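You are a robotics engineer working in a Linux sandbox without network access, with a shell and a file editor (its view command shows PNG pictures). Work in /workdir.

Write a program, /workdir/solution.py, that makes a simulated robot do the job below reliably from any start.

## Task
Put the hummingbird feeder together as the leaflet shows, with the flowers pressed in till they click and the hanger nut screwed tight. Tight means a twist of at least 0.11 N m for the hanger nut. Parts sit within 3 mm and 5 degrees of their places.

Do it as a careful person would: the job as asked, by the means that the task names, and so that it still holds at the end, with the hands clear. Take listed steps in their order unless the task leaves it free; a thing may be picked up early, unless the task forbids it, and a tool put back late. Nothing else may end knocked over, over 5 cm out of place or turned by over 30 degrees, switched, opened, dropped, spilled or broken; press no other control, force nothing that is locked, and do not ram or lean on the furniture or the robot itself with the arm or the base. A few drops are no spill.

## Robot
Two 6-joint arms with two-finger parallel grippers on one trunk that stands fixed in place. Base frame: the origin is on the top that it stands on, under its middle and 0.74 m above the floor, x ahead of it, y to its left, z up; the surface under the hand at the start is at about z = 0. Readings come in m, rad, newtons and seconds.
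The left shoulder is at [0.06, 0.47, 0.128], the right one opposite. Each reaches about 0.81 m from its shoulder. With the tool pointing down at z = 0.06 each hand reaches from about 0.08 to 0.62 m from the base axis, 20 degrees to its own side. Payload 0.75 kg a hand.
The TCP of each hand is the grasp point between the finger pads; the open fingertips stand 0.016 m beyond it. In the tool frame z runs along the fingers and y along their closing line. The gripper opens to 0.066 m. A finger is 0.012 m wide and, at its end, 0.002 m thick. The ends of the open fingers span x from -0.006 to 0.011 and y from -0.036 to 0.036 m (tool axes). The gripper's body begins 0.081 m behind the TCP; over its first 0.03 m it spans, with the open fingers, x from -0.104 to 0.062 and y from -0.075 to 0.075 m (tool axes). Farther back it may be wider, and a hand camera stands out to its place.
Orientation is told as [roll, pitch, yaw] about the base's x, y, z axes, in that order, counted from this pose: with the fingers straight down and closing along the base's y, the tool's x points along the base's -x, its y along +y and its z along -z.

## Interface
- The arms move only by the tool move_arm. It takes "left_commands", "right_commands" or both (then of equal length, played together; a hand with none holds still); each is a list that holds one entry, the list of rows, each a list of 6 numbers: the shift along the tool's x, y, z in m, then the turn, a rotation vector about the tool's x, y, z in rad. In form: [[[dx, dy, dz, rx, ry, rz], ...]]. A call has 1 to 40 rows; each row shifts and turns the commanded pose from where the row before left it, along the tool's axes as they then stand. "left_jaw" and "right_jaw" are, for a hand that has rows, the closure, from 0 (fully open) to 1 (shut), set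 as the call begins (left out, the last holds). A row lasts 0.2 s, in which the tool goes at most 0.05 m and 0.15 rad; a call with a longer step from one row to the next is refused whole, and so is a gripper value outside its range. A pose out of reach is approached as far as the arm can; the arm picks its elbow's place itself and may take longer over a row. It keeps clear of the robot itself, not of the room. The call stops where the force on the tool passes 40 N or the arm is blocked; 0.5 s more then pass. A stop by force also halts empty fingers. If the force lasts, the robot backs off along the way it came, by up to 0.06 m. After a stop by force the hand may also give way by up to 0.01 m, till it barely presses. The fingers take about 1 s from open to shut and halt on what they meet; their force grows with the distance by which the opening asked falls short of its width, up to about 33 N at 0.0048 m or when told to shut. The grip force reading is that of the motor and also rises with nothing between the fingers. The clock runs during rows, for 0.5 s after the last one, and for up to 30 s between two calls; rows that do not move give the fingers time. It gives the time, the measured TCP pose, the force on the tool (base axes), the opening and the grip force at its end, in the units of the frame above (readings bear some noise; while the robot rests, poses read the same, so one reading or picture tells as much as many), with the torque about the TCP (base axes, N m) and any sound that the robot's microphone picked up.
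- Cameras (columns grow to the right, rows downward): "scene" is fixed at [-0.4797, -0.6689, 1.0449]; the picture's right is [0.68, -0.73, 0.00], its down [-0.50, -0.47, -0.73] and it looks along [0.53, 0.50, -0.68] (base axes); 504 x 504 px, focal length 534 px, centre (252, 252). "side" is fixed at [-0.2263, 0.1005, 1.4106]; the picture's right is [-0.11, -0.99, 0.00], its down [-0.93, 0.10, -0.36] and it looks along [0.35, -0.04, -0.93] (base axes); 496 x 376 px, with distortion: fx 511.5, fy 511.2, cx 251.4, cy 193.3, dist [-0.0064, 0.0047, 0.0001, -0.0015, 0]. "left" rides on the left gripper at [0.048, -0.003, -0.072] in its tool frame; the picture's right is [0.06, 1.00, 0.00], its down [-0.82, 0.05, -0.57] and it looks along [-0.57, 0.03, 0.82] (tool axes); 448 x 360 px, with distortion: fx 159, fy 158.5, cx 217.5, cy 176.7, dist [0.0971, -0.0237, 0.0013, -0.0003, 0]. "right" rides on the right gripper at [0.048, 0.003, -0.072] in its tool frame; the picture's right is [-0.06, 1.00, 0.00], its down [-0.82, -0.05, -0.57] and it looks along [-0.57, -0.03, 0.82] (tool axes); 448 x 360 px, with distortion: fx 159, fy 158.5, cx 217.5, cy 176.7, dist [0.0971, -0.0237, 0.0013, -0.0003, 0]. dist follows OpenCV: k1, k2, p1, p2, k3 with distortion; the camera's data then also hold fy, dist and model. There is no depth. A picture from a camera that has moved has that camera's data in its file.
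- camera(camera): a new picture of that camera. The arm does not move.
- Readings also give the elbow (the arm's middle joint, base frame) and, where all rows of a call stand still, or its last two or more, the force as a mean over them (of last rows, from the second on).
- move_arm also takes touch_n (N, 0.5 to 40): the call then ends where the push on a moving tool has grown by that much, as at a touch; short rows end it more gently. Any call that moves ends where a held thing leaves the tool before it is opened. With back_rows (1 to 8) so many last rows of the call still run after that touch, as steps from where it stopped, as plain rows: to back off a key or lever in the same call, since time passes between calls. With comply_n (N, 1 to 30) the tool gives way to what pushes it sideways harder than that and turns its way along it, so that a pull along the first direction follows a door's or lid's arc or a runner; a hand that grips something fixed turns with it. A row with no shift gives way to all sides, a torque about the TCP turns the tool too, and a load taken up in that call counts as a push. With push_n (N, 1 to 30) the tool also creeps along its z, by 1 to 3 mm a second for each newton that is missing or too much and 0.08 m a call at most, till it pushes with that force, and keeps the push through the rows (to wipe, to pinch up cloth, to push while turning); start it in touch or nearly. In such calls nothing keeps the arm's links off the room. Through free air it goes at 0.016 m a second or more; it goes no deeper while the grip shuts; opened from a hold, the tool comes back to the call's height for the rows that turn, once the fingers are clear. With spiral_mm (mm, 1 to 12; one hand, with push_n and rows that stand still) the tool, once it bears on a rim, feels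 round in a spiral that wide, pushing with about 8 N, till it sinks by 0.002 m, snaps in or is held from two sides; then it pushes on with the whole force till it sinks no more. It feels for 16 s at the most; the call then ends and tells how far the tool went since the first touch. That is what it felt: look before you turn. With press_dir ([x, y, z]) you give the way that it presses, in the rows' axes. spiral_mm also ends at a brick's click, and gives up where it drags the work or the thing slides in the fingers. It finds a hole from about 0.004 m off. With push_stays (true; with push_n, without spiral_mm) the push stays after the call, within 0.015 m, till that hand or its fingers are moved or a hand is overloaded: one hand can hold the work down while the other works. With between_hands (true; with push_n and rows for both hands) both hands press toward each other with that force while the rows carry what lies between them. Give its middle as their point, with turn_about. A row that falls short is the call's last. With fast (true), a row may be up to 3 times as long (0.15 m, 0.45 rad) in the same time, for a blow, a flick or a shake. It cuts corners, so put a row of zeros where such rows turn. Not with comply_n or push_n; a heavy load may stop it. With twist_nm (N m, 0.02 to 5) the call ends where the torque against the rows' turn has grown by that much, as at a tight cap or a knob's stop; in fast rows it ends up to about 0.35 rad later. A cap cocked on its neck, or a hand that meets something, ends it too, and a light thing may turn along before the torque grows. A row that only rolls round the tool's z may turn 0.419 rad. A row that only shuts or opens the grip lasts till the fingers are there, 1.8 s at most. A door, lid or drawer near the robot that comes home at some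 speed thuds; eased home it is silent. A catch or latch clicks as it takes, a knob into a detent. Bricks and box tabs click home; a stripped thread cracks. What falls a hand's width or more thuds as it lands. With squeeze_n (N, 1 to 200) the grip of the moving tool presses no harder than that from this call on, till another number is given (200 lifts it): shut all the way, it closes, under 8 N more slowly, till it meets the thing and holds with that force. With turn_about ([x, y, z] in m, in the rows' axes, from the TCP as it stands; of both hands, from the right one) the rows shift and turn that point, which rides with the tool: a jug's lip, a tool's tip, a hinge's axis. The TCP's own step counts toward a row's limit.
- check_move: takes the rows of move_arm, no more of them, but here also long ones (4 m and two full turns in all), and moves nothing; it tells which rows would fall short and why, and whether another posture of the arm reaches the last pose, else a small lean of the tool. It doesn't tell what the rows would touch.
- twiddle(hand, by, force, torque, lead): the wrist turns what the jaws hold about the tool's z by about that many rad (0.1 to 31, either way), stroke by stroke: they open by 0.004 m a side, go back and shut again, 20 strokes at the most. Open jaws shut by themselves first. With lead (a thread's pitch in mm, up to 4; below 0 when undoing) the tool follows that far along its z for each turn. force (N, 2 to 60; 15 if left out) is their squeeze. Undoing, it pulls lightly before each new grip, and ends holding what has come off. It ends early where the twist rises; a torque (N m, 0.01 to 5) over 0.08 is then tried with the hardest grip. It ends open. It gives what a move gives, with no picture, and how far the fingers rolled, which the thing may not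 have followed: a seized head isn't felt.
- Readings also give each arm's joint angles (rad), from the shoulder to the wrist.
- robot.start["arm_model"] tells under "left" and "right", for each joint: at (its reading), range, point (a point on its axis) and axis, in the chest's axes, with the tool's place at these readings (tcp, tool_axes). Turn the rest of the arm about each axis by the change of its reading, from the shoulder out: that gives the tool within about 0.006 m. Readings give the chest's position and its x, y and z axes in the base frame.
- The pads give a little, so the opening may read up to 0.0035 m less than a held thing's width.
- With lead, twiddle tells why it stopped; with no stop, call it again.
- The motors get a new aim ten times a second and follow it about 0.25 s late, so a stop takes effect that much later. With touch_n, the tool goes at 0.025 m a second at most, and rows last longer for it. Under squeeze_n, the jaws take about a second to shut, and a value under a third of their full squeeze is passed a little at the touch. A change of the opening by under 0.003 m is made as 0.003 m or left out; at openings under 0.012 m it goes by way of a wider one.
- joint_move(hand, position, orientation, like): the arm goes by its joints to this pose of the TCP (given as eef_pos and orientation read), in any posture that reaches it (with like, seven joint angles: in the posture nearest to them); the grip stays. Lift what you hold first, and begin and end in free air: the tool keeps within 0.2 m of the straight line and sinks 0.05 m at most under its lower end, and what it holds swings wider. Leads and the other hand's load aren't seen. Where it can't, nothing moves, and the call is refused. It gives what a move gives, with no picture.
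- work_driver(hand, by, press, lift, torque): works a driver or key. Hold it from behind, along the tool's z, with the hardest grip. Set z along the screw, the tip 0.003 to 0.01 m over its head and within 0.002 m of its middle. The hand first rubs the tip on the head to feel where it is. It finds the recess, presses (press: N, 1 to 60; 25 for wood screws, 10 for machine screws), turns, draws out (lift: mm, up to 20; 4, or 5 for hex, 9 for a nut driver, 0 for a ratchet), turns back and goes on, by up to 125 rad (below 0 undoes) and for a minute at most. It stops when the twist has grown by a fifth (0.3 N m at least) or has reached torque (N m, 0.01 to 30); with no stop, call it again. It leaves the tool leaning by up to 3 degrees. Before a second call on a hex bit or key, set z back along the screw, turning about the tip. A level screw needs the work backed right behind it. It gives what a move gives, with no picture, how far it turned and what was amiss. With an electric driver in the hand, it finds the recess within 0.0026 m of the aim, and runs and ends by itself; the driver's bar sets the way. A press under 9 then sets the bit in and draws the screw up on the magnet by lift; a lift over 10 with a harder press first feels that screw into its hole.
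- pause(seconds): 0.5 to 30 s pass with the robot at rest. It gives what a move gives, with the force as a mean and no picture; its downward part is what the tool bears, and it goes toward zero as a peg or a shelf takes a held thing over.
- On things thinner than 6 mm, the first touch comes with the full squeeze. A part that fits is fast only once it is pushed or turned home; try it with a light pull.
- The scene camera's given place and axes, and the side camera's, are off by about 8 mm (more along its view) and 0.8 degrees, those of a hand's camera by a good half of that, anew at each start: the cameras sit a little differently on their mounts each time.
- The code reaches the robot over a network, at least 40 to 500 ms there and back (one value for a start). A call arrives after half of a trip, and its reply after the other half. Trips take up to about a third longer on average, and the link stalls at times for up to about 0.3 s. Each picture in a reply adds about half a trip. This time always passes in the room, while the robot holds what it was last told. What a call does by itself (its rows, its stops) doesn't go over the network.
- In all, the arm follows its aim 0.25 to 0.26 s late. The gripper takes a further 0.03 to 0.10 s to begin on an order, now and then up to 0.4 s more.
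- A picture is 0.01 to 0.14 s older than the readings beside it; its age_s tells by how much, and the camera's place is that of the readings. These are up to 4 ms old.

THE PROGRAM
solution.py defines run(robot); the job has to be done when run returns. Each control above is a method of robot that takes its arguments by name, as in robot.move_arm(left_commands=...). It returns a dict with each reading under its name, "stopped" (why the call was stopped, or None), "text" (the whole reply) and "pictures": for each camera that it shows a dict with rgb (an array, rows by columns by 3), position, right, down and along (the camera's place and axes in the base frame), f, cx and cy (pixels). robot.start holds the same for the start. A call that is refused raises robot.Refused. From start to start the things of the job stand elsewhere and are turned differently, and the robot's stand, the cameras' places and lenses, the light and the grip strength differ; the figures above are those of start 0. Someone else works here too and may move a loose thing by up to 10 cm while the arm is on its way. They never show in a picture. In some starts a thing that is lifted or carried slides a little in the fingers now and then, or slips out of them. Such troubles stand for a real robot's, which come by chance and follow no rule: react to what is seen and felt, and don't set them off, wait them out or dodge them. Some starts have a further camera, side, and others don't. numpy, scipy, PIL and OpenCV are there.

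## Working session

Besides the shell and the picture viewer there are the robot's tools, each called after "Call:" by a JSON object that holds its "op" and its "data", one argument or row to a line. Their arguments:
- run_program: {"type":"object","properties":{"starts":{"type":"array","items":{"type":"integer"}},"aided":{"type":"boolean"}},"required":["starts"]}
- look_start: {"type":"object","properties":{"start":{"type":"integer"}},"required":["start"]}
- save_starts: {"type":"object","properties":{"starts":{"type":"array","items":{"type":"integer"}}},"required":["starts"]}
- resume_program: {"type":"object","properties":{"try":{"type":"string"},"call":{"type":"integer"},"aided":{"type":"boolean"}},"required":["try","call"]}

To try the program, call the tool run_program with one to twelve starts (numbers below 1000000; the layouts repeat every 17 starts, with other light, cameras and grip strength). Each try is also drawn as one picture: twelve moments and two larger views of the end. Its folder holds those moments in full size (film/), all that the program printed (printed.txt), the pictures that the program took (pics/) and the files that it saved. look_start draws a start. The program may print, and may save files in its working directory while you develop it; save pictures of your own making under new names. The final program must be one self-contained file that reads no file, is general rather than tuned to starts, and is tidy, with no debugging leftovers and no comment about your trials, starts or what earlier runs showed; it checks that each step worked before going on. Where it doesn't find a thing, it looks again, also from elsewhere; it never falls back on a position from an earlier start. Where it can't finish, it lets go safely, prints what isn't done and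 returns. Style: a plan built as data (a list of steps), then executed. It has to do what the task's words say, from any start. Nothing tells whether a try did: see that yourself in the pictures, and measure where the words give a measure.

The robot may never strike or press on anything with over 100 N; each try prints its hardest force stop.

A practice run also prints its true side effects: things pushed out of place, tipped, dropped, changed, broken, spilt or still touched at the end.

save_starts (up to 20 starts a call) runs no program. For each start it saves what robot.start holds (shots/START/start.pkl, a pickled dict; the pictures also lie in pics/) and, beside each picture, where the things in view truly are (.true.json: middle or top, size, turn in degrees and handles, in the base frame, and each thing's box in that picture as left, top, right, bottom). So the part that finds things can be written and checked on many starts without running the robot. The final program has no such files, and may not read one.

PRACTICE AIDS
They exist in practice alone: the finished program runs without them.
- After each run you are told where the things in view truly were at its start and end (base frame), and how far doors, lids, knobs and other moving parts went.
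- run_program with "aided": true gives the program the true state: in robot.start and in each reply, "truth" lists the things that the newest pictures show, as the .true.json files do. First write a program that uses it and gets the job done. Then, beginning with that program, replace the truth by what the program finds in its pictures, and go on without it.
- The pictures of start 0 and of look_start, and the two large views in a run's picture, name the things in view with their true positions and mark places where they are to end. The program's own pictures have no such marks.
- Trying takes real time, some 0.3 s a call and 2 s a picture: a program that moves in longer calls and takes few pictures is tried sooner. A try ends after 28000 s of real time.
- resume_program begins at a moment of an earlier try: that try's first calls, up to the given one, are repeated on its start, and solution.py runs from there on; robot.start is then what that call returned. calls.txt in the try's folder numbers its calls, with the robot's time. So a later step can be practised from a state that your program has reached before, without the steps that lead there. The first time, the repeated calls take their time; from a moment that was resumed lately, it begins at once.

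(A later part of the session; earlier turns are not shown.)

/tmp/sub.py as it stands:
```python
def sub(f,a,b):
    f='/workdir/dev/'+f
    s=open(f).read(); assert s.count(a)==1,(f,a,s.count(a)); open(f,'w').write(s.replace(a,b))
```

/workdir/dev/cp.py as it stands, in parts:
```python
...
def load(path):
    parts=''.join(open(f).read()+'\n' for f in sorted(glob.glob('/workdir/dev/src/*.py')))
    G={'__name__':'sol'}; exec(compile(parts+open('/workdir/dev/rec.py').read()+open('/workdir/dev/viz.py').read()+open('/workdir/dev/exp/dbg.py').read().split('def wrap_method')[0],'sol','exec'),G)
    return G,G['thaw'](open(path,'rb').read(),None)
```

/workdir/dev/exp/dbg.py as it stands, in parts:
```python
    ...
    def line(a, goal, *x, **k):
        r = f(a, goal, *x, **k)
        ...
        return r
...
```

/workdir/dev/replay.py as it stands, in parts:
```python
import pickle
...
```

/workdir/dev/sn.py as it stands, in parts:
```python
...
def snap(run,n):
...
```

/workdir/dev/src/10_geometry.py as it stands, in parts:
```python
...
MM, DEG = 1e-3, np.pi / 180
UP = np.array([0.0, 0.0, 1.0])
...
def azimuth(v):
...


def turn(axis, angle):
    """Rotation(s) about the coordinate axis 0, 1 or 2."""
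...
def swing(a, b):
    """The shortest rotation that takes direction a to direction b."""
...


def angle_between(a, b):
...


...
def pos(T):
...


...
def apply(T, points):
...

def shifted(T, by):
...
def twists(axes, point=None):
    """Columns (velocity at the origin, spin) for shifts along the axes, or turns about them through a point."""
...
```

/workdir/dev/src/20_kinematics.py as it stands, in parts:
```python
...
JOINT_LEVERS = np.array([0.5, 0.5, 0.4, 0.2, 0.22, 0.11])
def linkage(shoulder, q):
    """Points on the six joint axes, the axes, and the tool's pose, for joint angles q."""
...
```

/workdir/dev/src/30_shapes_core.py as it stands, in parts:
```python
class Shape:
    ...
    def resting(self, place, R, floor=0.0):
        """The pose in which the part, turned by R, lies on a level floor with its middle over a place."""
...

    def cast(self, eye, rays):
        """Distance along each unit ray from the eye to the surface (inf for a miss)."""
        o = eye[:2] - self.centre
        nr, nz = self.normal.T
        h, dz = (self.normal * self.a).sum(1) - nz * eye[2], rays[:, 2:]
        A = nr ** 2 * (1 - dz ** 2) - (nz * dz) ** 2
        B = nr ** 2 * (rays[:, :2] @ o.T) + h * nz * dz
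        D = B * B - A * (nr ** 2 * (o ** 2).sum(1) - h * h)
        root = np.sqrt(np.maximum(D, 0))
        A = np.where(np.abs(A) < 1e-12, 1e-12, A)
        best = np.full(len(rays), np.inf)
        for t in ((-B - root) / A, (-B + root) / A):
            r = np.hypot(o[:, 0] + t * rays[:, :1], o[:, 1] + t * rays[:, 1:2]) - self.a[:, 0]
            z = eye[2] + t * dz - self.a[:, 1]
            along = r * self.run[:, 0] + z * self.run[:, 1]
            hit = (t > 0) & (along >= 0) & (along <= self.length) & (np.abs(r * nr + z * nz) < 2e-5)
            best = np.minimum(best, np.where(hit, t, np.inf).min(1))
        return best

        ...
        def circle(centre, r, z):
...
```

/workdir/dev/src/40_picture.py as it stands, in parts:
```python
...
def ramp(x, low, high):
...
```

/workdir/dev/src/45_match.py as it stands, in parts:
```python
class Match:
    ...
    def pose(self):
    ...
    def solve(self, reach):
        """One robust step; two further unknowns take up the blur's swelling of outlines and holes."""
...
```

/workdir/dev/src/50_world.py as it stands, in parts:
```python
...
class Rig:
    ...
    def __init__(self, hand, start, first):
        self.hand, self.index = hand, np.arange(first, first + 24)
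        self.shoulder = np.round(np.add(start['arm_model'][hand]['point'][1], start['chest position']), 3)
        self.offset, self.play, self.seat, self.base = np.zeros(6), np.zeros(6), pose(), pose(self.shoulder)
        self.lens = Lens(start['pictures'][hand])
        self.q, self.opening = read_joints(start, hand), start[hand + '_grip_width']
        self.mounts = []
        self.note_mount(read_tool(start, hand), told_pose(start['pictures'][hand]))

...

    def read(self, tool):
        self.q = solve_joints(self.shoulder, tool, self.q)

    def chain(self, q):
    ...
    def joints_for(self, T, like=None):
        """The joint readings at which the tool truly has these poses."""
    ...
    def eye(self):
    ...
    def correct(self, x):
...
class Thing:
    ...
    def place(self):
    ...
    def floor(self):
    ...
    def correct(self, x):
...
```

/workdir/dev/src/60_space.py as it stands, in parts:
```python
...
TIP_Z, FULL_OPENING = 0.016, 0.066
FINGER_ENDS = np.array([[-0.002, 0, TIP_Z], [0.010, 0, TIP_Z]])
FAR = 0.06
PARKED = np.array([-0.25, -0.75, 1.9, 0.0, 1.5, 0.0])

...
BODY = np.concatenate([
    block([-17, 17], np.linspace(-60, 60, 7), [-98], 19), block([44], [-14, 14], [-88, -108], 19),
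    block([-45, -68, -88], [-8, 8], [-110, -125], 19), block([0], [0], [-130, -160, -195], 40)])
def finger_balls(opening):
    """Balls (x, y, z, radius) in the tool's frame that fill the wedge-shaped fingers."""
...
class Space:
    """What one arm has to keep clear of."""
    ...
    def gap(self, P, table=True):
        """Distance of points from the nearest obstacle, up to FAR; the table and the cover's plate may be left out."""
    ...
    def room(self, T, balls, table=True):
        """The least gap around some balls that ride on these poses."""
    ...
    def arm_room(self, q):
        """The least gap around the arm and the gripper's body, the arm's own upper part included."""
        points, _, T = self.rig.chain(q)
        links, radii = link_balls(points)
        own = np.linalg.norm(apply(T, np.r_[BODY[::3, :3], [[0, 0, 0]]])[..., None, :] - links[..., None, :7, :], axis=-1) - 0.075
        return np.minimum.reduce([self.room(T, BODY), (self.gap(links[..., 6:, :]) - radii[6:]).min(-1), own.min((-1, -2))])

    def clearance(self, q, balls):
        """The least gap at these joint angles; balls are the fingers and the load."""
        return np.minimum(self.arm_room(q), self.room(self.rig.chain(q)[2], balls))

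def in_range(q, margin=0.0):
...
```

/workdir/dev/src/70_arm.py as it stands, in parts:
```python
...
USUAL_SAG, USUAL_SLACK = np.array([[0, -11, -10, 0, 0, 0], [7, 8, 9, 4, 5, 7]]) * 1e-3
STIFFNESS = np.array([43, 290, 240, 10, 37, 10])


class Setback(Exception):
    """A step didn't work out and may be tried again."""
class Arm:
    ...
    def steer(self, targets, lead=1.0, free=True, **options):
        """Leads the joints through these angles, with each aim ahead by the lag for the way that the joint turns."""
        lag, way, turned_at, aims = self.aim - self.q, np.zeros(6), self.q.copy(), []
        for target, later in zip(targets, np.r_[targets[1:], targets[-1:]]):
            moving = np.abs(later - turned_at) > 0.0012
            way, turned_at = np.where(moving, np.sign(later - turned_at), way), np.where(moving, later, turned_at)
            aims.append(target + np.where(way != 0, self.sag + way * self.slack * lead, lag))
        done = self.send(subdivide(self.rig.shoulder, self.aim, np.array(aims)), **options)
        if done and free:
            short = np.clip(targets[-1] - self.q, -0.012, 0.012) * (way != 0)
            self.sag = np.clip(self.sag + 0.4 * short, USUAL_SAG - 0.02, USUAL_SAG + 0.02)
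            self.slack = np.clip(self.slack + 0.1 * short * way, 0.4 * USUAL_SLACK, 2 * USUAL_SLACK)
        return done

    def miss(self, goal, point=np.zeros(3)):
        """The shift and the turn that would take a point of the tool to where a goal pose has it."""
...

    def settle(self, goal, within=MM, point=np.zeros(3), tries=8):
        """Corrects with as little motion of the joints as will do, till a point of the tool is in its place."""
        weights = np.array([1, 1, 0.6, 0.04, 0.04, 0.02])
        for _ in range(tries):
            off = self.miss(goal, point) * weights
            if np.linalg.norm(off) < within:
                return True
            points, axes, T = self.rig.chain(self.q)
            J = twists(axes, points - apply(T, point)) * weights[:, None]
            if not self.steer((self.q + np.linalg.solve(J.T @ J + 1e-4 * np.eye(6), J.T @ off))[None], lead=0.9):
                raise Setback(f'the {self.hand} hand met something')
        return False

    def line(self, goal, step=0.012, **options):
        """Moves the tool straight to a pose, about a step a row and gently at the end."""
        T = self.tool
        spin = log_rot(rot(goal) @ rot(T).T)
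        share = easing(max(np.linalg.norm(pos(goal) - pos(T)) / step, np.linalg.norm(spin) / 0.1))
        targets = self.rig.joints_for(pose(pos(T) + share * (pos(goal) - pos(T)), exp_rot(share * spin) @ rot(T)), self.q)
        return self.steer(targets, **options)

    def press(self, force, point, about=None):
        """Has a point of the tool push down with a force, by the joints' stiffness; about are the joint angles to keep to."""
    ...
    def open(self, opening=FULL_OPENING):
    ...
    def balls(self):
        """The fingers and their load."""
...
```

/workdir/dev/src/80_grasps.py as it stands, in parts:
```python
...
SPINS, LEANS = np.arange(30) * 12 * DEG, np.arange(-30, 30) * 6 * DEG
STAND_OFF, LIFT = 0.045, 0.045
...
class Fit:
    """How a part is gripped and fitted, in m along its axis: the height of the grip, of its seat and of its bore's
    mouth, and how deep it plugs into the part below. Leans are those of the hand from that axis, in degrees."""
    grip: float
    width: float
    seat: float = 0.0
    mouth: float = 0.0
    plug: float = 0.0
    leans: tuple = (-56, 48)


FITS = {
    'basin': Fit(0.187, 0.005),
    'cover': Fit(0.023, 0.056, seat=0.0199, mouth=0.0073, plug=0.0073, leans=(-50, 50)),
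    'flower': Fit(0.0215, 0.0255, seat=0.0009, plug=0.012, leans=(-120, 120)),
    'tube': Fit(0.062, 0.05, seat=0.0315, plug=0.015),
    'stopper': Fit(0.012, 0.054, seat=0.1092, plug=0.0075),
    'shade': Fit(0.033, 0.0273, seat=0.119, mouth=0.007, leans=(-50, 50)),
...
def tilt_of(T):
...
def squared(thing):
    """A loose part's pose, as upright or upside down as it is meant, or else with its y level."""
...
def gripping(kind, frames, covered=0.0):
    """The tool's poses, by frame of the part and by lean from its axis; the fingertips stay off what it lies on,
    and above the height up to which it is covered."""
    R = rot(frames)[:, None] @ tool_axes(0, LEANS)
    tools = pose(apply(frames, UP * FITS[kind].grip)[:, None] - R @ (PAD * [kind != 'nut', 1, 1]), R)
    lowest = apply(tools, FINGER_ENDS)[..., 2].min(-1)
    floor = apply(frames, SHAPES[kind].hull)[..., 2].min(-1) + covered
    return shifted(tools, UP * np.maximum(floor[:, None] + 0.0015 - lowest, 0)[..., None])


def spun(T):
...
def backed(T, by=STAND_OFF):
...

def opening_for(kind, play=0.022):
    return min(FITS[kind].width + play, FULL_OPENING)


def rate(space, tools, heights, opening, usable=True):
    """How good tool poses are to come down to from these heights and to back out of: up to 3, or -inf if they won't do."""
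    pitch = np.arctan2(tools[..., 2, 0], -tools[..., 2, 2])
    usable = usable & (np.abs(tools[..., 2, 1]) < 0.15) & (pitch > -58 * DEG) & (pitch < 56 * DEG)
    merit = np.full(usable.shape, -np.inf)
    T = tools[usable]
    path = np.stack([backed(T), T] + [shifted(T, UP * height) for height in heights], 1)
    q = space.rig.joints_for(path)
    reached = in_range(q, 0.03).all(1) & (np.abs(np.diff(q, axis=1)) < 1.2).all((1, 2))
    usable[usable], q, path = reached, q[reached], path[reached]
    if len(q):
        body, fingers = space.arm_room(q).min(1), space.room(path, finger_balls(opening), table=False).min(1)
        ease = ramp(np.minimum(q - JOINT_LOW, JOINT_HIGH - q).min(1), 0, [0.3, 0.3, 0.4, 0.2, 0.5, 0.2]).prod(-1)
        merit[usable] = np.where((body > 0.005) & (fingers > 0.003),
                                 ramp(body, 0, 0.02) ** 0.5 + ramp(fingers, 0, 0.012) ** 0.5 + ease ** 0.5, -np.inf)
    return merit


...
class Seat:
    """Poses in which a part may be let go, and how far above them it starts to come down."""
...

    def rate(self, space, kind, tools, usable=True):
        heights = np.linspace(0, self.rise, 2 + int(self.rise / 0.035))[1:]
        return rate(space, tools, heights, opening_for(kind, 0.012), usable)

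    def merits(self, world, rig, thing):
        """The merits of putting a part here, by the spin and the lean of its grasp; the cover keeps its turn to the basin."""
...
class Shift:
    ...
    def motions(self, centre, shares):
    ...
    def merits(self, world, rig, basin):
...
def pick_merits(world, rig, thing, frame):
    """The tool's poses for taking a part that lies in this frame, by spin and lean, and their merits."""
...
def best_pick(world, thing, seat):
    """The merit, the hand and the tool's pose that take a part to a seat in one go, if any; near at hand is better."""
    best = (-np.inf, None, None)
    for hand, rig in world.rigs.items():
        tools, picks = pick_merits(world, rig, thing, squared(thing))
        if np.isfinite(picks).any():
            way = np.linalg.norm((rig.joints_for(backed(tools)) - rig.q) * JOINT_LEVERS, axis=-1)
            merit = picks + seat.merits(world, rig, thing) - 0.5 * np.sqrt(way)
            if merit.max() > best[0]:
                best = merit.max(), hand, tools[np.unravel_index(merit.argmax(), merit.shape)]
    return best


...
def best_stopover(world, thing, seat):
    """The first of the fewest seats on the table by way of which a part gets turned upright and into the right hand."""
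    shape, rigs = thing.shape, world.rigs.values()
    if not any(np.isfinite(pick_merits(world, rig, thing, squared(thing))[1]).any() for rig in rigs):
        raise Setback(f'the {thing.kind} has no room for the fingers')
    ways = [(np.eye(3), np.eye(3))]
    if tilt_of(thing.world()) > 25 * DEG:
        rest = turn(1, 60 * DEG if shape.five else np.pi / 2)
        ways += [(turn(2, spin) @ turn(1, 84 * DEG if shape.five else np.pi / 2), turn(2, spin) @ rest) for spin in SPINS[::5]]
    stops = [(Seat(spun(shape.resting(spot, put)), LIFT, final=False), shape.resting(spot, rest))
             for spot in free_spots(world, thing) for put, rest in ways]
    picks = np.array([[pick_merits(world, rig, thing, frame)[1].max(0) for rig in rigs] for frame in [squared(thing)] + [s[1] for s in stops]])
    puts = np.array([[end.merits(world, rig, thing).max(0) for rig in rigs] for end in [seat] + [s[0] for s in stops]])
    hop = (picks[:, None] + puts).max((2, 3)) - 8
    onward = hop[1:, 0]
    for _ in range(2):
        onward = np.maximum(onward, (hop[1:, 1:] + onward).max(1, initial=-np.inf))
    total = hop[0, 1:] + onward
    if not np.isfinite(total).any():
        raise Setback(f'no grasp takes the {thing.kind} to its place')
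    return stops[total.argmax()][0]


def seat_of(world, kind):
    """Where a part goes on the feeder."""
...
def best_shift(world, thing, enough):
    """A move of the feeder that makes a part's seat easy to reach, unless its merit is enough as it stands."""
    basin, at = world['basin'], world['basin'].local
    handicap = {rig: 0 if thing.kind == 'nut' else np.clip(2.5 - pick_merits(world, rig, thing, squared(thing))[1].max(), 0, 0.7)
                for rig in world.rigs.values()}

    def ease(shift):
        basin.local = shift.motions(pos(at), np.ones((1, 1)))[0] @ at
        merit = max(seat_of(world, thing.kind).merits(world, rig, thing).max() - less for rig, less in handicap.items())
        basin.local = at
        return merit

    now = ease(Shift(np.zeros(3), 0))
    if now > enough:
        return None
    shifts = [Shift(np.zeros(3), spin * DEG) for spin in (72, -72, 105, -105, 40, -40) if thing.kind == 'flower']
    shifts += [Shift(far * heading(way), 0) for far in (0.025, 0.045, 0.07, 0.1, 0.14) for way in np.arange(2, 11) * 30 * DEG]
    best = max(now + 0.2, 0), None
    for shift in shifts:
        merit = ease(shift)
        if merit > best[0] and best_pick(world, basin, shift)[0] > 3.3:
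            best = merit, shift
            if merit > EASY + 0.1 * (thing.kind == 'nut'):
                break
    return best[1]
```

Call:
{"op": "run_program", "data": {
  "starts": [0,1],
  "aided": true
}}

```text
start 0: the program ran to its end; ended at 52 s after 508 calls; force stops 0; side effects: none; picture: runs/029_start0/film.png
truly, at the start (base frame, m): feeder basin middle [0.361, 0.019, 0.097], turned -89.0 degrees; feeder cover middle [0.384, 0.259, 0.014], turned -126.0 degrees; nectar tube middle [0.229, 0.282, 0.043], turned -33.0 degrees; tube stopper middle [0.214, 0.419, 0.009], turned 100.0 degrees; rain shade middle [0.513, -0.276, 0.021], turned 132.0 degrees; ant moat middle [0.167, -0.239, 0.011], turned 109.0 degrees; feeding flower middle [0.18, -0.147, 0.013], turned 135.0 degrees; feeding flower middle [0.17, -0.326, 0.013], turned -78.0 degrees; feeding flower middle [0.365, -0.368, 0.013], turned -115.0 degrees; feeding flower middle [0.504, -0.061, 0.013], turned -59.0 degrees; feeding flower middle [0.322, -0.294, 0.013], turned -163.0 degrees; hanger nut middle [0.278, -0.418, 0.014], turned -64.0 degrees; flower rack middle [0.26, -0.185, 0.011], turned -90.0 degrees; leaflet middle [0.628, 0.24, 0.133], turned -93.0 degrees
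truly, at the end (base frame, m): feeder basin middle [0.361, 0.019, 0.097], turned -89.0 degrees; feeder cover middle [0.384, 0.259, 0.014], turned -126.0 degrees; nectar tube middle [0.229, 0.282, 0.043], turned -33.0 degrees; tube stopper middle [0.214, 0.419, 0.009], turned 100.0 degrees; rain shade middle [0.513, -0.276, 0.021], turned 132.0 degrees; ant moat middle [0.167, -0.239, 0.011], turned 109.0 degrees; feeding flower middle [0.18, -0.147, 0.013], turned 135.0 degrees; feeding flower middle [0.17, -0.326, 0.013], turned -78.0 degrees; feeding flower middle [0.365, -0.368, 0.013], turned -115.0 degrees; feeding flower middle [0.504, -0.061, 0.013], turned -59.0 degrees; feeding flower middle [0.322, -0.294, 0.013], turned -163.0 degrees; hanger nut middle [0.278, -0.418, 0.014], turned -64.0 degrees; flower rack middle [0.26, -0.185, 0.011], turned -90.0 degrees
9279

start 1: the program ran to its end; ended at 53 s after 508 calls; force stops 0; side effects: none; picture: runs/029_start1/film.png
truly, at the start (base frame, m): feeder basin middle [0.355, -0.141, 0.097], turned -90.0 degrees; feeder cover middle [0.373, 0.092, 0.014], turned -126.0 degrees; nectar tube middle [0.183, 0.058, 0.043], turned -111.0 degrees; tube stopper middle [0.205, 0.238, 0.009], turned -110.0 degrees; rain shade middle [0.524, -0.349, 0.021], turned -91.0 degrees; ant moat middle [0.361, -0.496, 0.011], turned 85.0 degrees; feeding flower middle [0.172, -0.094, 0.013], turned 96.0 degrees; feeding flower middle [0.42, -0.521, 0.013], turned 0.0 degrees; feeding flower middle [0.465, -0.476, 0.013], turned 167.0 degrees; feeding flower middle [0.478, -0.231, 0.013], turned 109.0 degrees; feeding flower middle [0.345, -0.298, 0.013], turned -17.0 degrees; hanger nut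 middle [0.076, -0.239, 0.014], turned -168.0 degrees; flower rack middle [0.248, -0.341, 0.011], turned -89.0 degrees; leaflet middle [0.657, 0.032, 0.133], turned -91.0 degrees
truly, at the end (base frame, m): feeder basin middle [0.355, -0.141, 0.097], turned -90.0 degrees; feeder cover middle [0.373, 0.092, 0.014], turned -126.0 degrees; nectar tube middle [0.183, 0.058, 0.043], turned -111.0 degrees; tube stopper middle [0.205, 0.238, 0.009], turned -110.0 degrees; rain shade middle [0.524, -0.349, 0.021], turned -91.0 degrees; ant moat middle [0.361, -0.496, 0.011], turned 85.0 degrees; feeding flower middle [0.172, -0.094, 0.013], turned 96.0 degrees; feeding flower middle [0.42, -0.521, 0.013], turned 0.0 degrees; feeding flower middle [0.465, -0.476, 0.013], turned 167.0 degrees; feeding flower middle [0.478, -0.231, 0.013], turned 109.0 degrees; feeding flower middle [0.345, -0.298, 0.013], turned -17.0 degrees; hanger nut middle [0.076, -0.239, 0.014], turned -168.0 degrees; flower rack middle [0.248, -0.341, 0.011], turned -89.0 degrees; leaflet middle [0.657, 0.032, 0.133], turned -91.0 degrees
9185
```

```bash
cd /workdir/dev; cat > t32.py <<'EOF'
from sn import *
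import re,collections
out=sum([pickle.load(open('/workdir/runs/029_start%d/map.pkl'%k,'rb')) for k in (0,1)],[])
c=collections.Counter(re.sub(r'[-\d.]+','N',r)[:150] for p,r in out)
for k,v in c.most_common(6): print(v,k)
W=snap('027_start5',448)[0]; rig=W.rigs['right']
q=np.array([p[-1] for p,r in out]); bad=np.array([bool(re.search(r"row 12: the arm would meet",r)) or ('meet' in r and '12' in r.split('(')[0]) for p,r in out]); anyb=np.array(['meet' in r for p,r in out])
print(bad.sum(),anyb.sum()); print([r for p,r in out if 'meet' in r][:2])
points,_,T=linkage(rig.shoulder,q)
np.savez('/tmp/self.npz',q=q,bad=bad,anyb=anyb,points=points,T=T)
EOF
python3 t32.py
```

```text
810 every row is in reach
105 right hand would fall short: row N (row N: the arm would meet the robot's body; short by N m and N rad; no clear posture reaches the last pose from he
61 right hand would fall short: row N, N (row N: the arm would meet the robot's body; short by N m and N rad; no clear posture reaches the last pose from
21 right hand would fall short: row N, N, N (row N: the arm would meet the robot's body; short by N m and N rad; no clear posture reaches the last pose f
2 right hand would fall short: row N, N, N, N (row N: the arm would meet the robot's body; short by N m and N rad; no clear posture reaches the last pos
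1 right hand would fall short: row N (row N: the arm would meet the robot's body; short by N m and N rad; another posture of the arm reaches the last po
190 190
["right hand would fall short: row 11, 12 (row 11: the arm would meet the robot's body; short by 0.004 m and 0.0 rad; no clear posture reaches the last pose from here)", "right hand would fall short: row 12 (row 12: the arm would meet the robot's body; short by 0.007 m and 0.035 rad; no clear posture reaches the last pose from here; it does with the tool turned by [-0.419, -0.14, -0.279] rad about the base axes)"]
```

```bash
cd /workdir/dev; cat > t33.py <<'EOF'
from sn import *
d=np.load('/tmp/self.npz'); q,bad,points,T=d['q'],d['bad'],d['points'],d['T']
sh=points[0,0]
def feats(T,points):
    F={}
    for z in (0.0,-0.05,-0.1,-0.15,-0.2):
        p=apply(T,np.array([0,0,z]))
        F['col%g'%z]=np.hypot(*(p-sh).T[:2]); F['sh%g'%z]=np.linalg.norm(p-sh,axis=1); F['mid%g'%z]=np.hypot(*p.T[:2])
    return F
F=feats(T,points)
mid=F['mid0']<0.19
print('bad near mid',(bad&mid).sum(),mid.sum())
for name,sel in (('mid',mid),('sh',~mid)):
    for k,v in F.items():
        if not bad[sel].any(): continue
        th=np.percentile(v[sel&bad],97); print(name,k,'th %.3f max %.3f lost good %.2f'%(th,v[sel&bad].max(),(v[sel&~bad]<th).mean()))
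im=np.full((800,1600,3),255,np.uint8)
for k in range(len(q)):
    a,b=pos(T[k]),points[k,3]; c=(255,0,0) if bad[k] else (170,200,170)
    f=lambda p:(int((p[1]+0.7)*850),int(780-(p[0]+0.15)*1100))
    cv2.line(im,f(a),f(b),c,1); cv2.circle(im,f(a),2,c,-1)
    g=lambda p:(int(800+np.hypot(*(p-sh)[:2])*1600),int(780-p[2]*1800))
    if not mid[k]: cv2.line(im,g(a),g(b),c,1)
cv2.imwrite('/tmp/a.png',im[...,::-1])
EOF
python3 t33.py | awk '$NF<0.5 || NR==1'
```

```text
bad near mid 16 205
mid mid0 th 0.143 max 0.150 lost good 0.49
mid mid-0.05 th 0.117 max 0.127 lost good 0.16
mid mid-0.1 th 0.095 max 0.105 lost good 0.07
mid mid-0.15 th 0.099 max 0.099 lost good 0.06
mid mid-0.2 th 0.134 max 0.134 lost good 0.13
sh col0 th 0.193 max 0.229 lost good 0.30
sh sh0 th 0.223 max 0.255 lost good 0.39
sh col-0.05 th 0.183 max 0.211 lost good 0.25
sh sh-0.05 th 0.197 max 0.221 lost good 0.28
sh col-0.1 th 0.193 max 0.212 lost good 0.33
sh sh-0.1 th 0.195 max 0.212 lost good 0.23
sh sh-0.15 th 0.228 max 0.252 lost good 0.39
```

View /tmp/a.png

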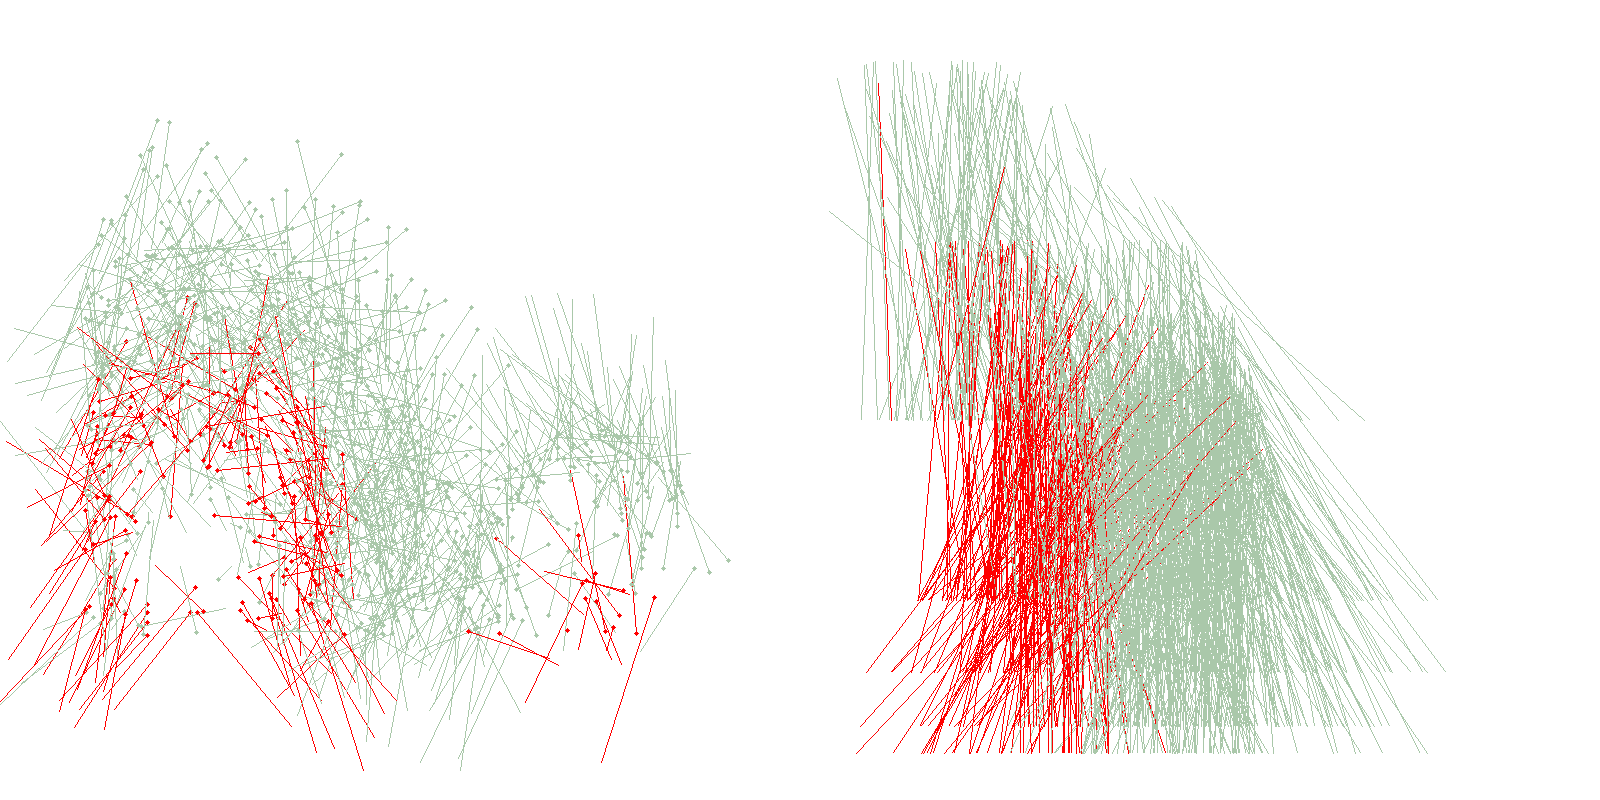

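```bash
cd /workdir/dev; cat > t33.py <<'EOF'
from sn import *
d=np.load('/tmp/self.npz'); q,bad,points,T=d['q'],d['bad'],d['points'],d['T']
sh=points[0,0]; balls=np.r_[BODY,finger_balls(0.066)]
P=apply(T,balls[:,:3]); mid=np.hypot(*pos(T).T[:2])<0.19
for name,sel,c in (('mid',mid,np.zeros(3)),('sh',~mid,sh)):
    res=[]
    for dx in (-0.01,0,0.01):
      for top in np.arange(0.03,0.26,0.01):
        for R in np.arange(0.03,0.14,0.005):
            a=np.hypot(*(P[sel]-c-[dx,0,0]).T[:2]).T-R; b=P[sel][...,2]-top
            g=(np.hypot(np.maximum(a,0),np.maximum(b,0))+np.minimum(np.maximum(a,b),0)-balls[:,3]).min(1)
            th=g[bad[sel]].max(); res.append(((g[~bad[sel]]<th).mean().round(3),dx,top.round(3),R.round(3),th.round(4)))
    for r in sorted(res)[:6]: print(name,*r)
EOF
python3 t33.py
```

```text
mid 0.148 -0.01 0.25 0.03 0.0297
mid 0.148 0.01 0.25 0.03 0.0208
mid 0.148 0.01 0.25 0.035 0.0161
mid 0.148 0.01 0.25 0.04 0.0117
mid 0.153 0.01 0.25 0.045 0.0077
mid 0.159 0 0.24 0.07 -0.0058
sh 0.14 -0.01 0.11 0.03 0.0851
sh 0.143 0 0.12 0.04 0.071
sh 0.145 -0.01 0.12 0.045 0.0701
sh 0.148 -0.01 0.11 0.035 0.0819
sh 0.148 -0.01 0.12 0.04 0.0751
sh 0.15 0 0.12 0.035 0.076
```

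```bash
cd /workdir/dev; cat > t33.py <<'EOF'
from sn import *
d=np.load('/tmp/self.npz'); q,bad,points,T=d['q'],d['bad'],d['points'],d['T']
sh=points[0,0]; mid=np.hypot(*pos(T).T[:2])<0.19
for name,sel,c in (('mid',mid,np.zeros(3)),('sh',~mid,sh)):
    res=[]
    for z0,z1,x,y in product((0.0,-0.03,-0.06,-0.09),(-0.1,-0.13,-0.16,-0.2),(-0.02,0,0.02),(0,0.02,0.04)):
        P=apply(T[sel],np.array([[x,s*y,z] for z in np.linspace(z0,z1,8) for s in (-1,1)]))
        for dx in (-0.02,0):
          r=np.hypot(*(P-c-[dx,0,0]).T[:2]).T
          for top in np.arange(0.04,0.26,0.02):
            g=np.hypot(r,np.maximum(P[...,2]-top,0)).min(1)
            th=np.sort(g[bad[sel]])[-1]; res.append(((g[~bad[sel]]<th).mean().round(3),z0,z1,x,y,dx,top.round(3),th.round(4)))
    for r in sorted(res)[:6]: print(name,*r)
EOF
python3 t33.py
```

```text
mid 0.032 -0.09 -0.2 -0.02 0 -0.02 0.18 0.1258
mid 0.032 -0.09 -0.2 -0.02 0.02 -0.02 0.22 0.0974
mid 0.032 -0.09 -0.2 -0.02 0.02 -0.02 0.24 0.0876
mid 0.032 -0.09 -0.16 -0.02 0 -0.02 0.18 0.1258
mid 0.032 -0.09 -0.16 -0.02 0.02 -0.02 0.22 0.0974
mid 0.032 -0.09 -0.16 -0.02 0.02 -0.02 0.24 0.0876
sh 0.118 -0.06 -0.1 -0.02 0 0 0.06 0.194
sh 0.119 -0.06 -0.2 -0.02 0 0 0.06 0.194
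sh 0.119 -0.06 -0.16 -0.02 0 0 0.06 0.194
sh 0.119 -0.06 -0.13 -0.02 0 0 0.06 0.194
sh 0.124 -0.06 -0.2 -0.02 0.02 -0.02 0.06 0.1925
sh 0.124 -0.06 -0.16 -0.02 0.02 -0.02 0.06 0.1925
```

```bash
cd /workdir/dev; cp -r src src_027; cat > e1.py <<'EOF'
from sub import sub
# own body
sub('src/60_space.py','''        own = np.linalg.norm(apply(T, np.r_[BODY[::3, :3], [[0, 0, 0]]])[..., None, :] - links[..., None, :7, :], axis=-1) - 0.075
        return np.minimum.reduce([self.room(T, BODY), (self.gap(links[..., 6:, :]) - radii[6:]).min(-1), own.min((-1, -2))])
''','''        own = np.linalg.norm(apply(T, np.r_[BODY[::3, :3], [[0, 0, 0]]])[..., None, :] - links[..., None, :7, :], axis=-1) - 0.075
        hub = apply(linkage(self.rig.shoulder, q)[2], HUB)
        posts = [np.linalg.norm(hub - np.r_[foot, 0] - UP * np.minimum(hub[..., 2:], top), axis=-1) - apart
                 for foot, top, apart in ((self.rig.shoulder[:2], 0.06, 0.188), ([-0.02, 0], 0.18, 0.122))]
        return np.minimum.reduce([self.room(T, BODY), (self.gap(links[..., 6:, :]) - radii[6:]).min(-1), own.min((-1, -2)), *posts])
''')
sub('src/60_space.py','''"""The least gap around the arm and the gripper's body, the arm's own upper part included."""''','''"""The least gap around the arm and the gripper's body, also to the arm's upper part and to the robot's posts."""''')
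sub('src/60_space.py','''FAR = 0.06
''','''HUB, FAR = np.array([-0.02, 0, -0.075]), 0.06
''')
# arm
sub('src/70_arm.py','''        """Leads the joints through these angles, with each aim ahead by the lag for the way that the joint turns."""''',
'''        """Leads the joints through these angles, with each aim ahead by the lag for the way that the joint turns.
        A move that isn't free may end on something, and teaches the lags only if it gets down to its end."""''')
sub('src/70_arm.py','''        if done and free:
''','''        if done and (free or np.diff(pos(self.rig.chain(np.array([targets[-1], self.q]))[2])[:, 2]) < 0.0015):
''')
sub('src/70_arm.py','''    def settle(self, goal, within=MM, point=np.zeros(3), tries=8):
        """Corrects with as little motion of the joints as will do, till a point of the tool is in its place."""
        weights = np.array([1, 1, 0.6, 0.04, 0.04, 0.02])
        for _ in range(tries):
            off = self.miss(goal, point) * weights
            if np.linalg.norm(off) < within:
                return True
            points, axes, T = self.rig.chain(self.q)
            J = twists(axes, points - apply(T, point)) * weights[:, None]
            if not self.steer((self.q + np.linalg.solve(J.T @ J + 1e-4 * np.eye(6), J.T @ off))[None], lead=0.9):
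                raise Setback(f'the {self.hand} hand met something')
        return False
''','''    def correct(self, goal, point, free=True):
        """A small step that takes a point of the tool to its place, with as little motion of the joints as will do."""
        points, axes, T = self.rig.chain(self.q)
        J = twists(axes, points - apply(T, point)) * CARE[:, None]
        step = np.linalg.solve(J.T @ J + 1e-4 * np.eye(6), J.T @ (self.miss(goal, point) * CARE))
        if not self.steer((self.q + step)[None], lead=0.9, free=free):
            raise Setback(f'the {self.hand} hand met something')

    def settle(self, goal, within, point, tries=3):
        for _ in range(tries):
            if np.linalg.norm(self.miss(goal, point) * CARE) > within:
                self.correct(goal, point)

    def sink(self, level, point, depth):
        """Lowers a point of the tool to a depth under a level pose, or till something bears it, in small steps that
        also correct its drift; gives where the point then is from that level."""
        at = -self.miss(level, point)[:3]
        aim = at[2]
        while at[2] > -depth:
            aim, before = min(aim, at[2]) - 0.002, at[2]
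            self.correct(shifted(level, UP * aim), point, free=False)
            at = -self.miss(level, point)[:3]
            if at[2] - aim > (0.003 if before - at[2] < 0.0005 else 0.007):
                break
        return at
''')
sub('src/70_arm.py','''STIFFNESS = np.array([43, 290, 240, 10, 37, 10])
''','''STIFFNESS = np.array([43, 290, 240, 10, 37, 10])
CARE = np.array([1, 1, 0.6, 0.04, 0.04, 0.02])  # how much shifts and turns of the tool count against each other
''')
sub('src/70_arm.py','''        return self.steer(targets, **options)

    def press''','''        room = Space(self.world, self.rig).arm_room(np.r_[[self.q], targets])
        if room.min() < min(room[0], 0) - 0.006:
            raise Setback(f'the {self.hand} arm has no room')
        return self.steer(targets, **options)

    def press''')
sub('src/50_world.py','''        self.mounts = []
''','''        self.mounts, self.shunned = [], []
''')
sub('src/50_world.py','''    def read(self, tool):''','''    def shun(self):
        """Notes that a try in the present posture came to nothing."""
        self.shunned.append(self.q.copy())

    def distaste(self, q):
        return sum(np.exp(-(((q - bad) * JOINT_LEVERS) ** 2).sum(-1) / 0.15 ** 2) for bad in self.shunned)

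    def effort(self, q):
        """What counts against a posture: that it is far off, and that it was tried in vain."""
        return 0.5 * np.sqrt(np.linalg.norm((q - self.q) * JOINT_LEVERS, axis=-1)) + self.distaste(q)

    def read(self, tool):''')
EOF
python3 e1.py; cat sub.py
```

```text
def sub(f,a,b):
    f='/workdir/dev/'+f
    s=open(f).read(); assert s.count(a)==1,(f,a,s.count(a)); open(f,'w').write(s.replace(a,b))
```

```bash
cd /workdir/dev; cat > e1.py <<'EOF'
from sub import sub
sub('src/30_shapes_core.py','''    def cast(self, eye, rays):''','''    def settled(self, R):
        """How the part comes to rest when it is let go on a floor turned by R."""
        rest = min(self.rests[:3], key=lambda rest: abs(np.arccos(rest[2, 2]) - angle_between(R[:, 2], UP)))
        return swing(R[:, 2], turn(2, azimuth(R[:, 2])) @ rest[:, 2]) @ R

    def cast(self, eye, rays):''')
g='src/80_grasps.py'
sub(g,'''    mouth, and how deep it plugs into the part below. Leans are those of the hand from that axis, in degrees."""''',
'''    mouth, and how deep it plugs into the part below. In degrees: the hand's leans from that axis, and the tilt at
    which the part is set down halfway when it has to be turned over."""''')
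sub(g,'''    leans: tuple = (-56, 48)
''','''    leans: tuple = (-56, 48)
    halfway: float = 90
''')
sub(g,"leans=(-120, 120)),","leans=(-120, 120), halfway=84),")
sub(g,"seat=0.1092, plug=0.0075),","seat=0.1092, plug=0.0075, halfway=78),")
sub(g,'''    return shifted(tools, UP * np.maximum(floor[:, None] + 0.0015 - lowest, 0)[..., None])''',
'''    floor += np.where(floor > 0.01, 0.0028, 0.0015)
    return shifted(tools, UP * np.maximum(floor[:, None] - lowest, 0)[..., None])''')
sub(g,'''def opening_for(kind, play=0.022):
    return min(FITS[kind].width + play, FULL_OPENING)


def rate(space, tools, heights, opening, usable=True):
    """How good tool poses are to come down to from these heights and to back out of: up to 3, or -inf if they won't do."""
    pitch = np.arctan2(tools[..., 2, 0], -tools[..., 2, 2])
    usable = usable & (np.abs(tools[..., 2, 1]) < 0.15) & (pitch > -58 * DEG) & (pitch < 56 * DEG)
''','''def opening_for(kind, play=0.012):
    return min(FITS[kind].width + play, FULL_OPENING)


def widest_opening(space, kind, T):
    """How far the fingers can open for a part on their way to a pose."""
    path = np.array([backed(T, by) for by in (0, 0.015, 0.03)])
    openings = [opening_for(kind, play) for play in (0.022, 0.017)]
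    return next((wide for wide in openings if space.room(path, finger_balls(wide), table=False).min() > 0.004), opening_for(kind))


def rate(space, tools, heights, opening, usable=True, margin=1.0):
    """How good tool poses are to come down to from these heights and to back out of: up to 3, or -inf if they won't do.
    A camera under the fingers sees the work edge on, which counts against a pose."""
    pitch = np.arctan2(tools[..., 2, 0], -tools[..., 2, 2])
    usable = usable & (np.abs(tools[..., 2, 1]) < 0.35 - 0.2 * margin) & (np.abs(pitch) < (68 - 11 * margin) * DEG)
''')
sub(g,"in_range(q, 0.03).all(1)","in_range(q, 0.04 * margin - 0.01).all(1)")
sub(g,'''        merit[usable] = np.where((body > 0.005) & (fingers > 0.003),
                                 ramp(body, 0, 0.02) ** 0.5 + ramp(fingers, 0, 0.012) ** 0.5 + ease ** 0.5, -np.inf)
    return merit
''','''        merit[usable] = np.where((body > 0.006 * margin) & (fingers > 0.004 * margin),
                                 ramp(body, 0, 0.02) ** 0.5 + ramp(fingers, 0, 0.014) ** 0.5 + ease ** 0.5, -np.inf)
    return merit - 0.6 * ramp(-pitch, 0, 50 * DEG)
''')
sub(g,'''    def rate(self, space, kind, tools, usable=True):''','''    def rate(self, space, kind, tools, usable=True, margin=1.0):''')
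sub(g,"opening_for(kind, 0.012), usable)","opening_for(kind), usable, margin)")
sub(g,'''            way = np.linalg.norm((rig.joints_for(backed(tools)) - rig.q) * JOINT_LEVERS, axis=-1)
            merit = picks + seat.merits(world, rig, thing) - 0.5 * np.sqrt(way)
''','''            merit = picks + seat.merits(world, rig, thing) - rig.effort(rig.joints_for(backed(tools)))
''')
sub(g,'''    ways = [(np.eye(3), np.eye(3))]
    if tilt_of(thing.world()) > 25 * DEG:
        rest = turn(1, 60 * DEG if shape.five else np.pi / 2)
        ways += [(turn(2, spin) @ turn(1, 84 * DEG if shape.five else np.pi / 2), turn(2, spin) @ rest) for spin in SPINS[::5]]
    stops = [(Seat(spun(shape.resting(spot, put)), LIFT, final=False), shape.resting(spot, rest))
             for spot in free_spots(world, thing) for put, rest in ways]
''','''    ways = [np.eye(3)]
    if tilt_of(thing.world()) > 25 * DEG:
        ways += list(turn(2, SPINS[::5]) @ turn(1, FITS[thing.kind].halfway * DEG))
    stops = [(Seat(spun(shape.resting(spot, R)), LIFT, final=False), shape.resting(spot, shape.settled(R)))
             for spot in free_spots(world, thing) for R in ways]
''')
sub(g,'''    """A move of the feeder that makes a part's seat easy to reach, unless its merit is enough as it stands."""
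    basin, at = world['basin'], world['basin'].local
    handicap = {rig: 0 if thing.kind == 'nut' else np.clip(2.5 - pick_merits(world, rig, thing, squared(thing))[1].max(), 0, 0.7)
                for rig in world.rigs.values()}

    def ease(shift):
        basin.local = shift.motions(pos(at), np.ones((1, 1)))[0] @ at
        merit = max(seat_of(world, thing.kind).merits(world, rig, thing).max() - less for rig, less in handicap.items())
        basin.local = at
        return merit
''','''    """A move of the feeder that makes a part and its seat easy to reach, unless their merit is enough as it stands."""
    basin, at, rigs = world['basin'], world['basin'].local, world.rigs.values()

    def ease(shift):
        basin.local = shift.motions(pos(at), np.ones((1, 1)))[0] @ at
        picks = np.array([pick_merits(world, rig, thing, squared(thing))[1].max() for rig in rigs])
        puts = np.array([seat_of(world, thing.kind).merits(world, rig, thing).max() for rig in rigs])
        basin.local = at
        return (puts - np.clip(2.5 - picks, 0, 0.7) * (thing.kind != 'nut')).max() if np.isfinite(picks).any() else -np.inf
''')
EOF
python3 e1.py; grep -n "opening_for" src/*.py
```

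```text
src/80_grasps.py:67:def opening_for(kind, play=0.012):
src/80_grasps.py:74:    openings = [opening_for(kind, play) for play in (0.022, 0.017)]
src/80_grasps.py:75:    return next((wide for wide in openings if space.room(path, finger_balls(wide), table=False).min() > 0.004), opening_for(kind))
src/80_grasps.py:106:        return rate(space, tools, heights, opening_for(kind), usable, margin)
src/80_grasps.py:134:        return rate(space, tools, [self.rise], opening_for('basin'), smooth & free).min(0)
src/80_grasps.py:140:    return tools, rate(Space(world, rig, [thing], parked=True), tools, [LIFT], opening_for(thing.kind))
src/85_job.py:109:            arm.travel(arm.rig.joints_for(backed(T)), jaw=1 - opening_for(thing.kind) / FULL_OPENING)
src/85_job.py:120:        arm.open(opening_for(thing.kind))
src/85_job.py:149:        arm.open(opening_for(thing.kind, 0.012))
src/85_job.py:336:        arm.open(opening_for('nut', 0.013))
src/85_job.py:384:                arm.open(min(max(arm.rig.opening + 0.012, opening_for(thing.kind, 0.012) if thing else 0), FULL_OPENING))
```

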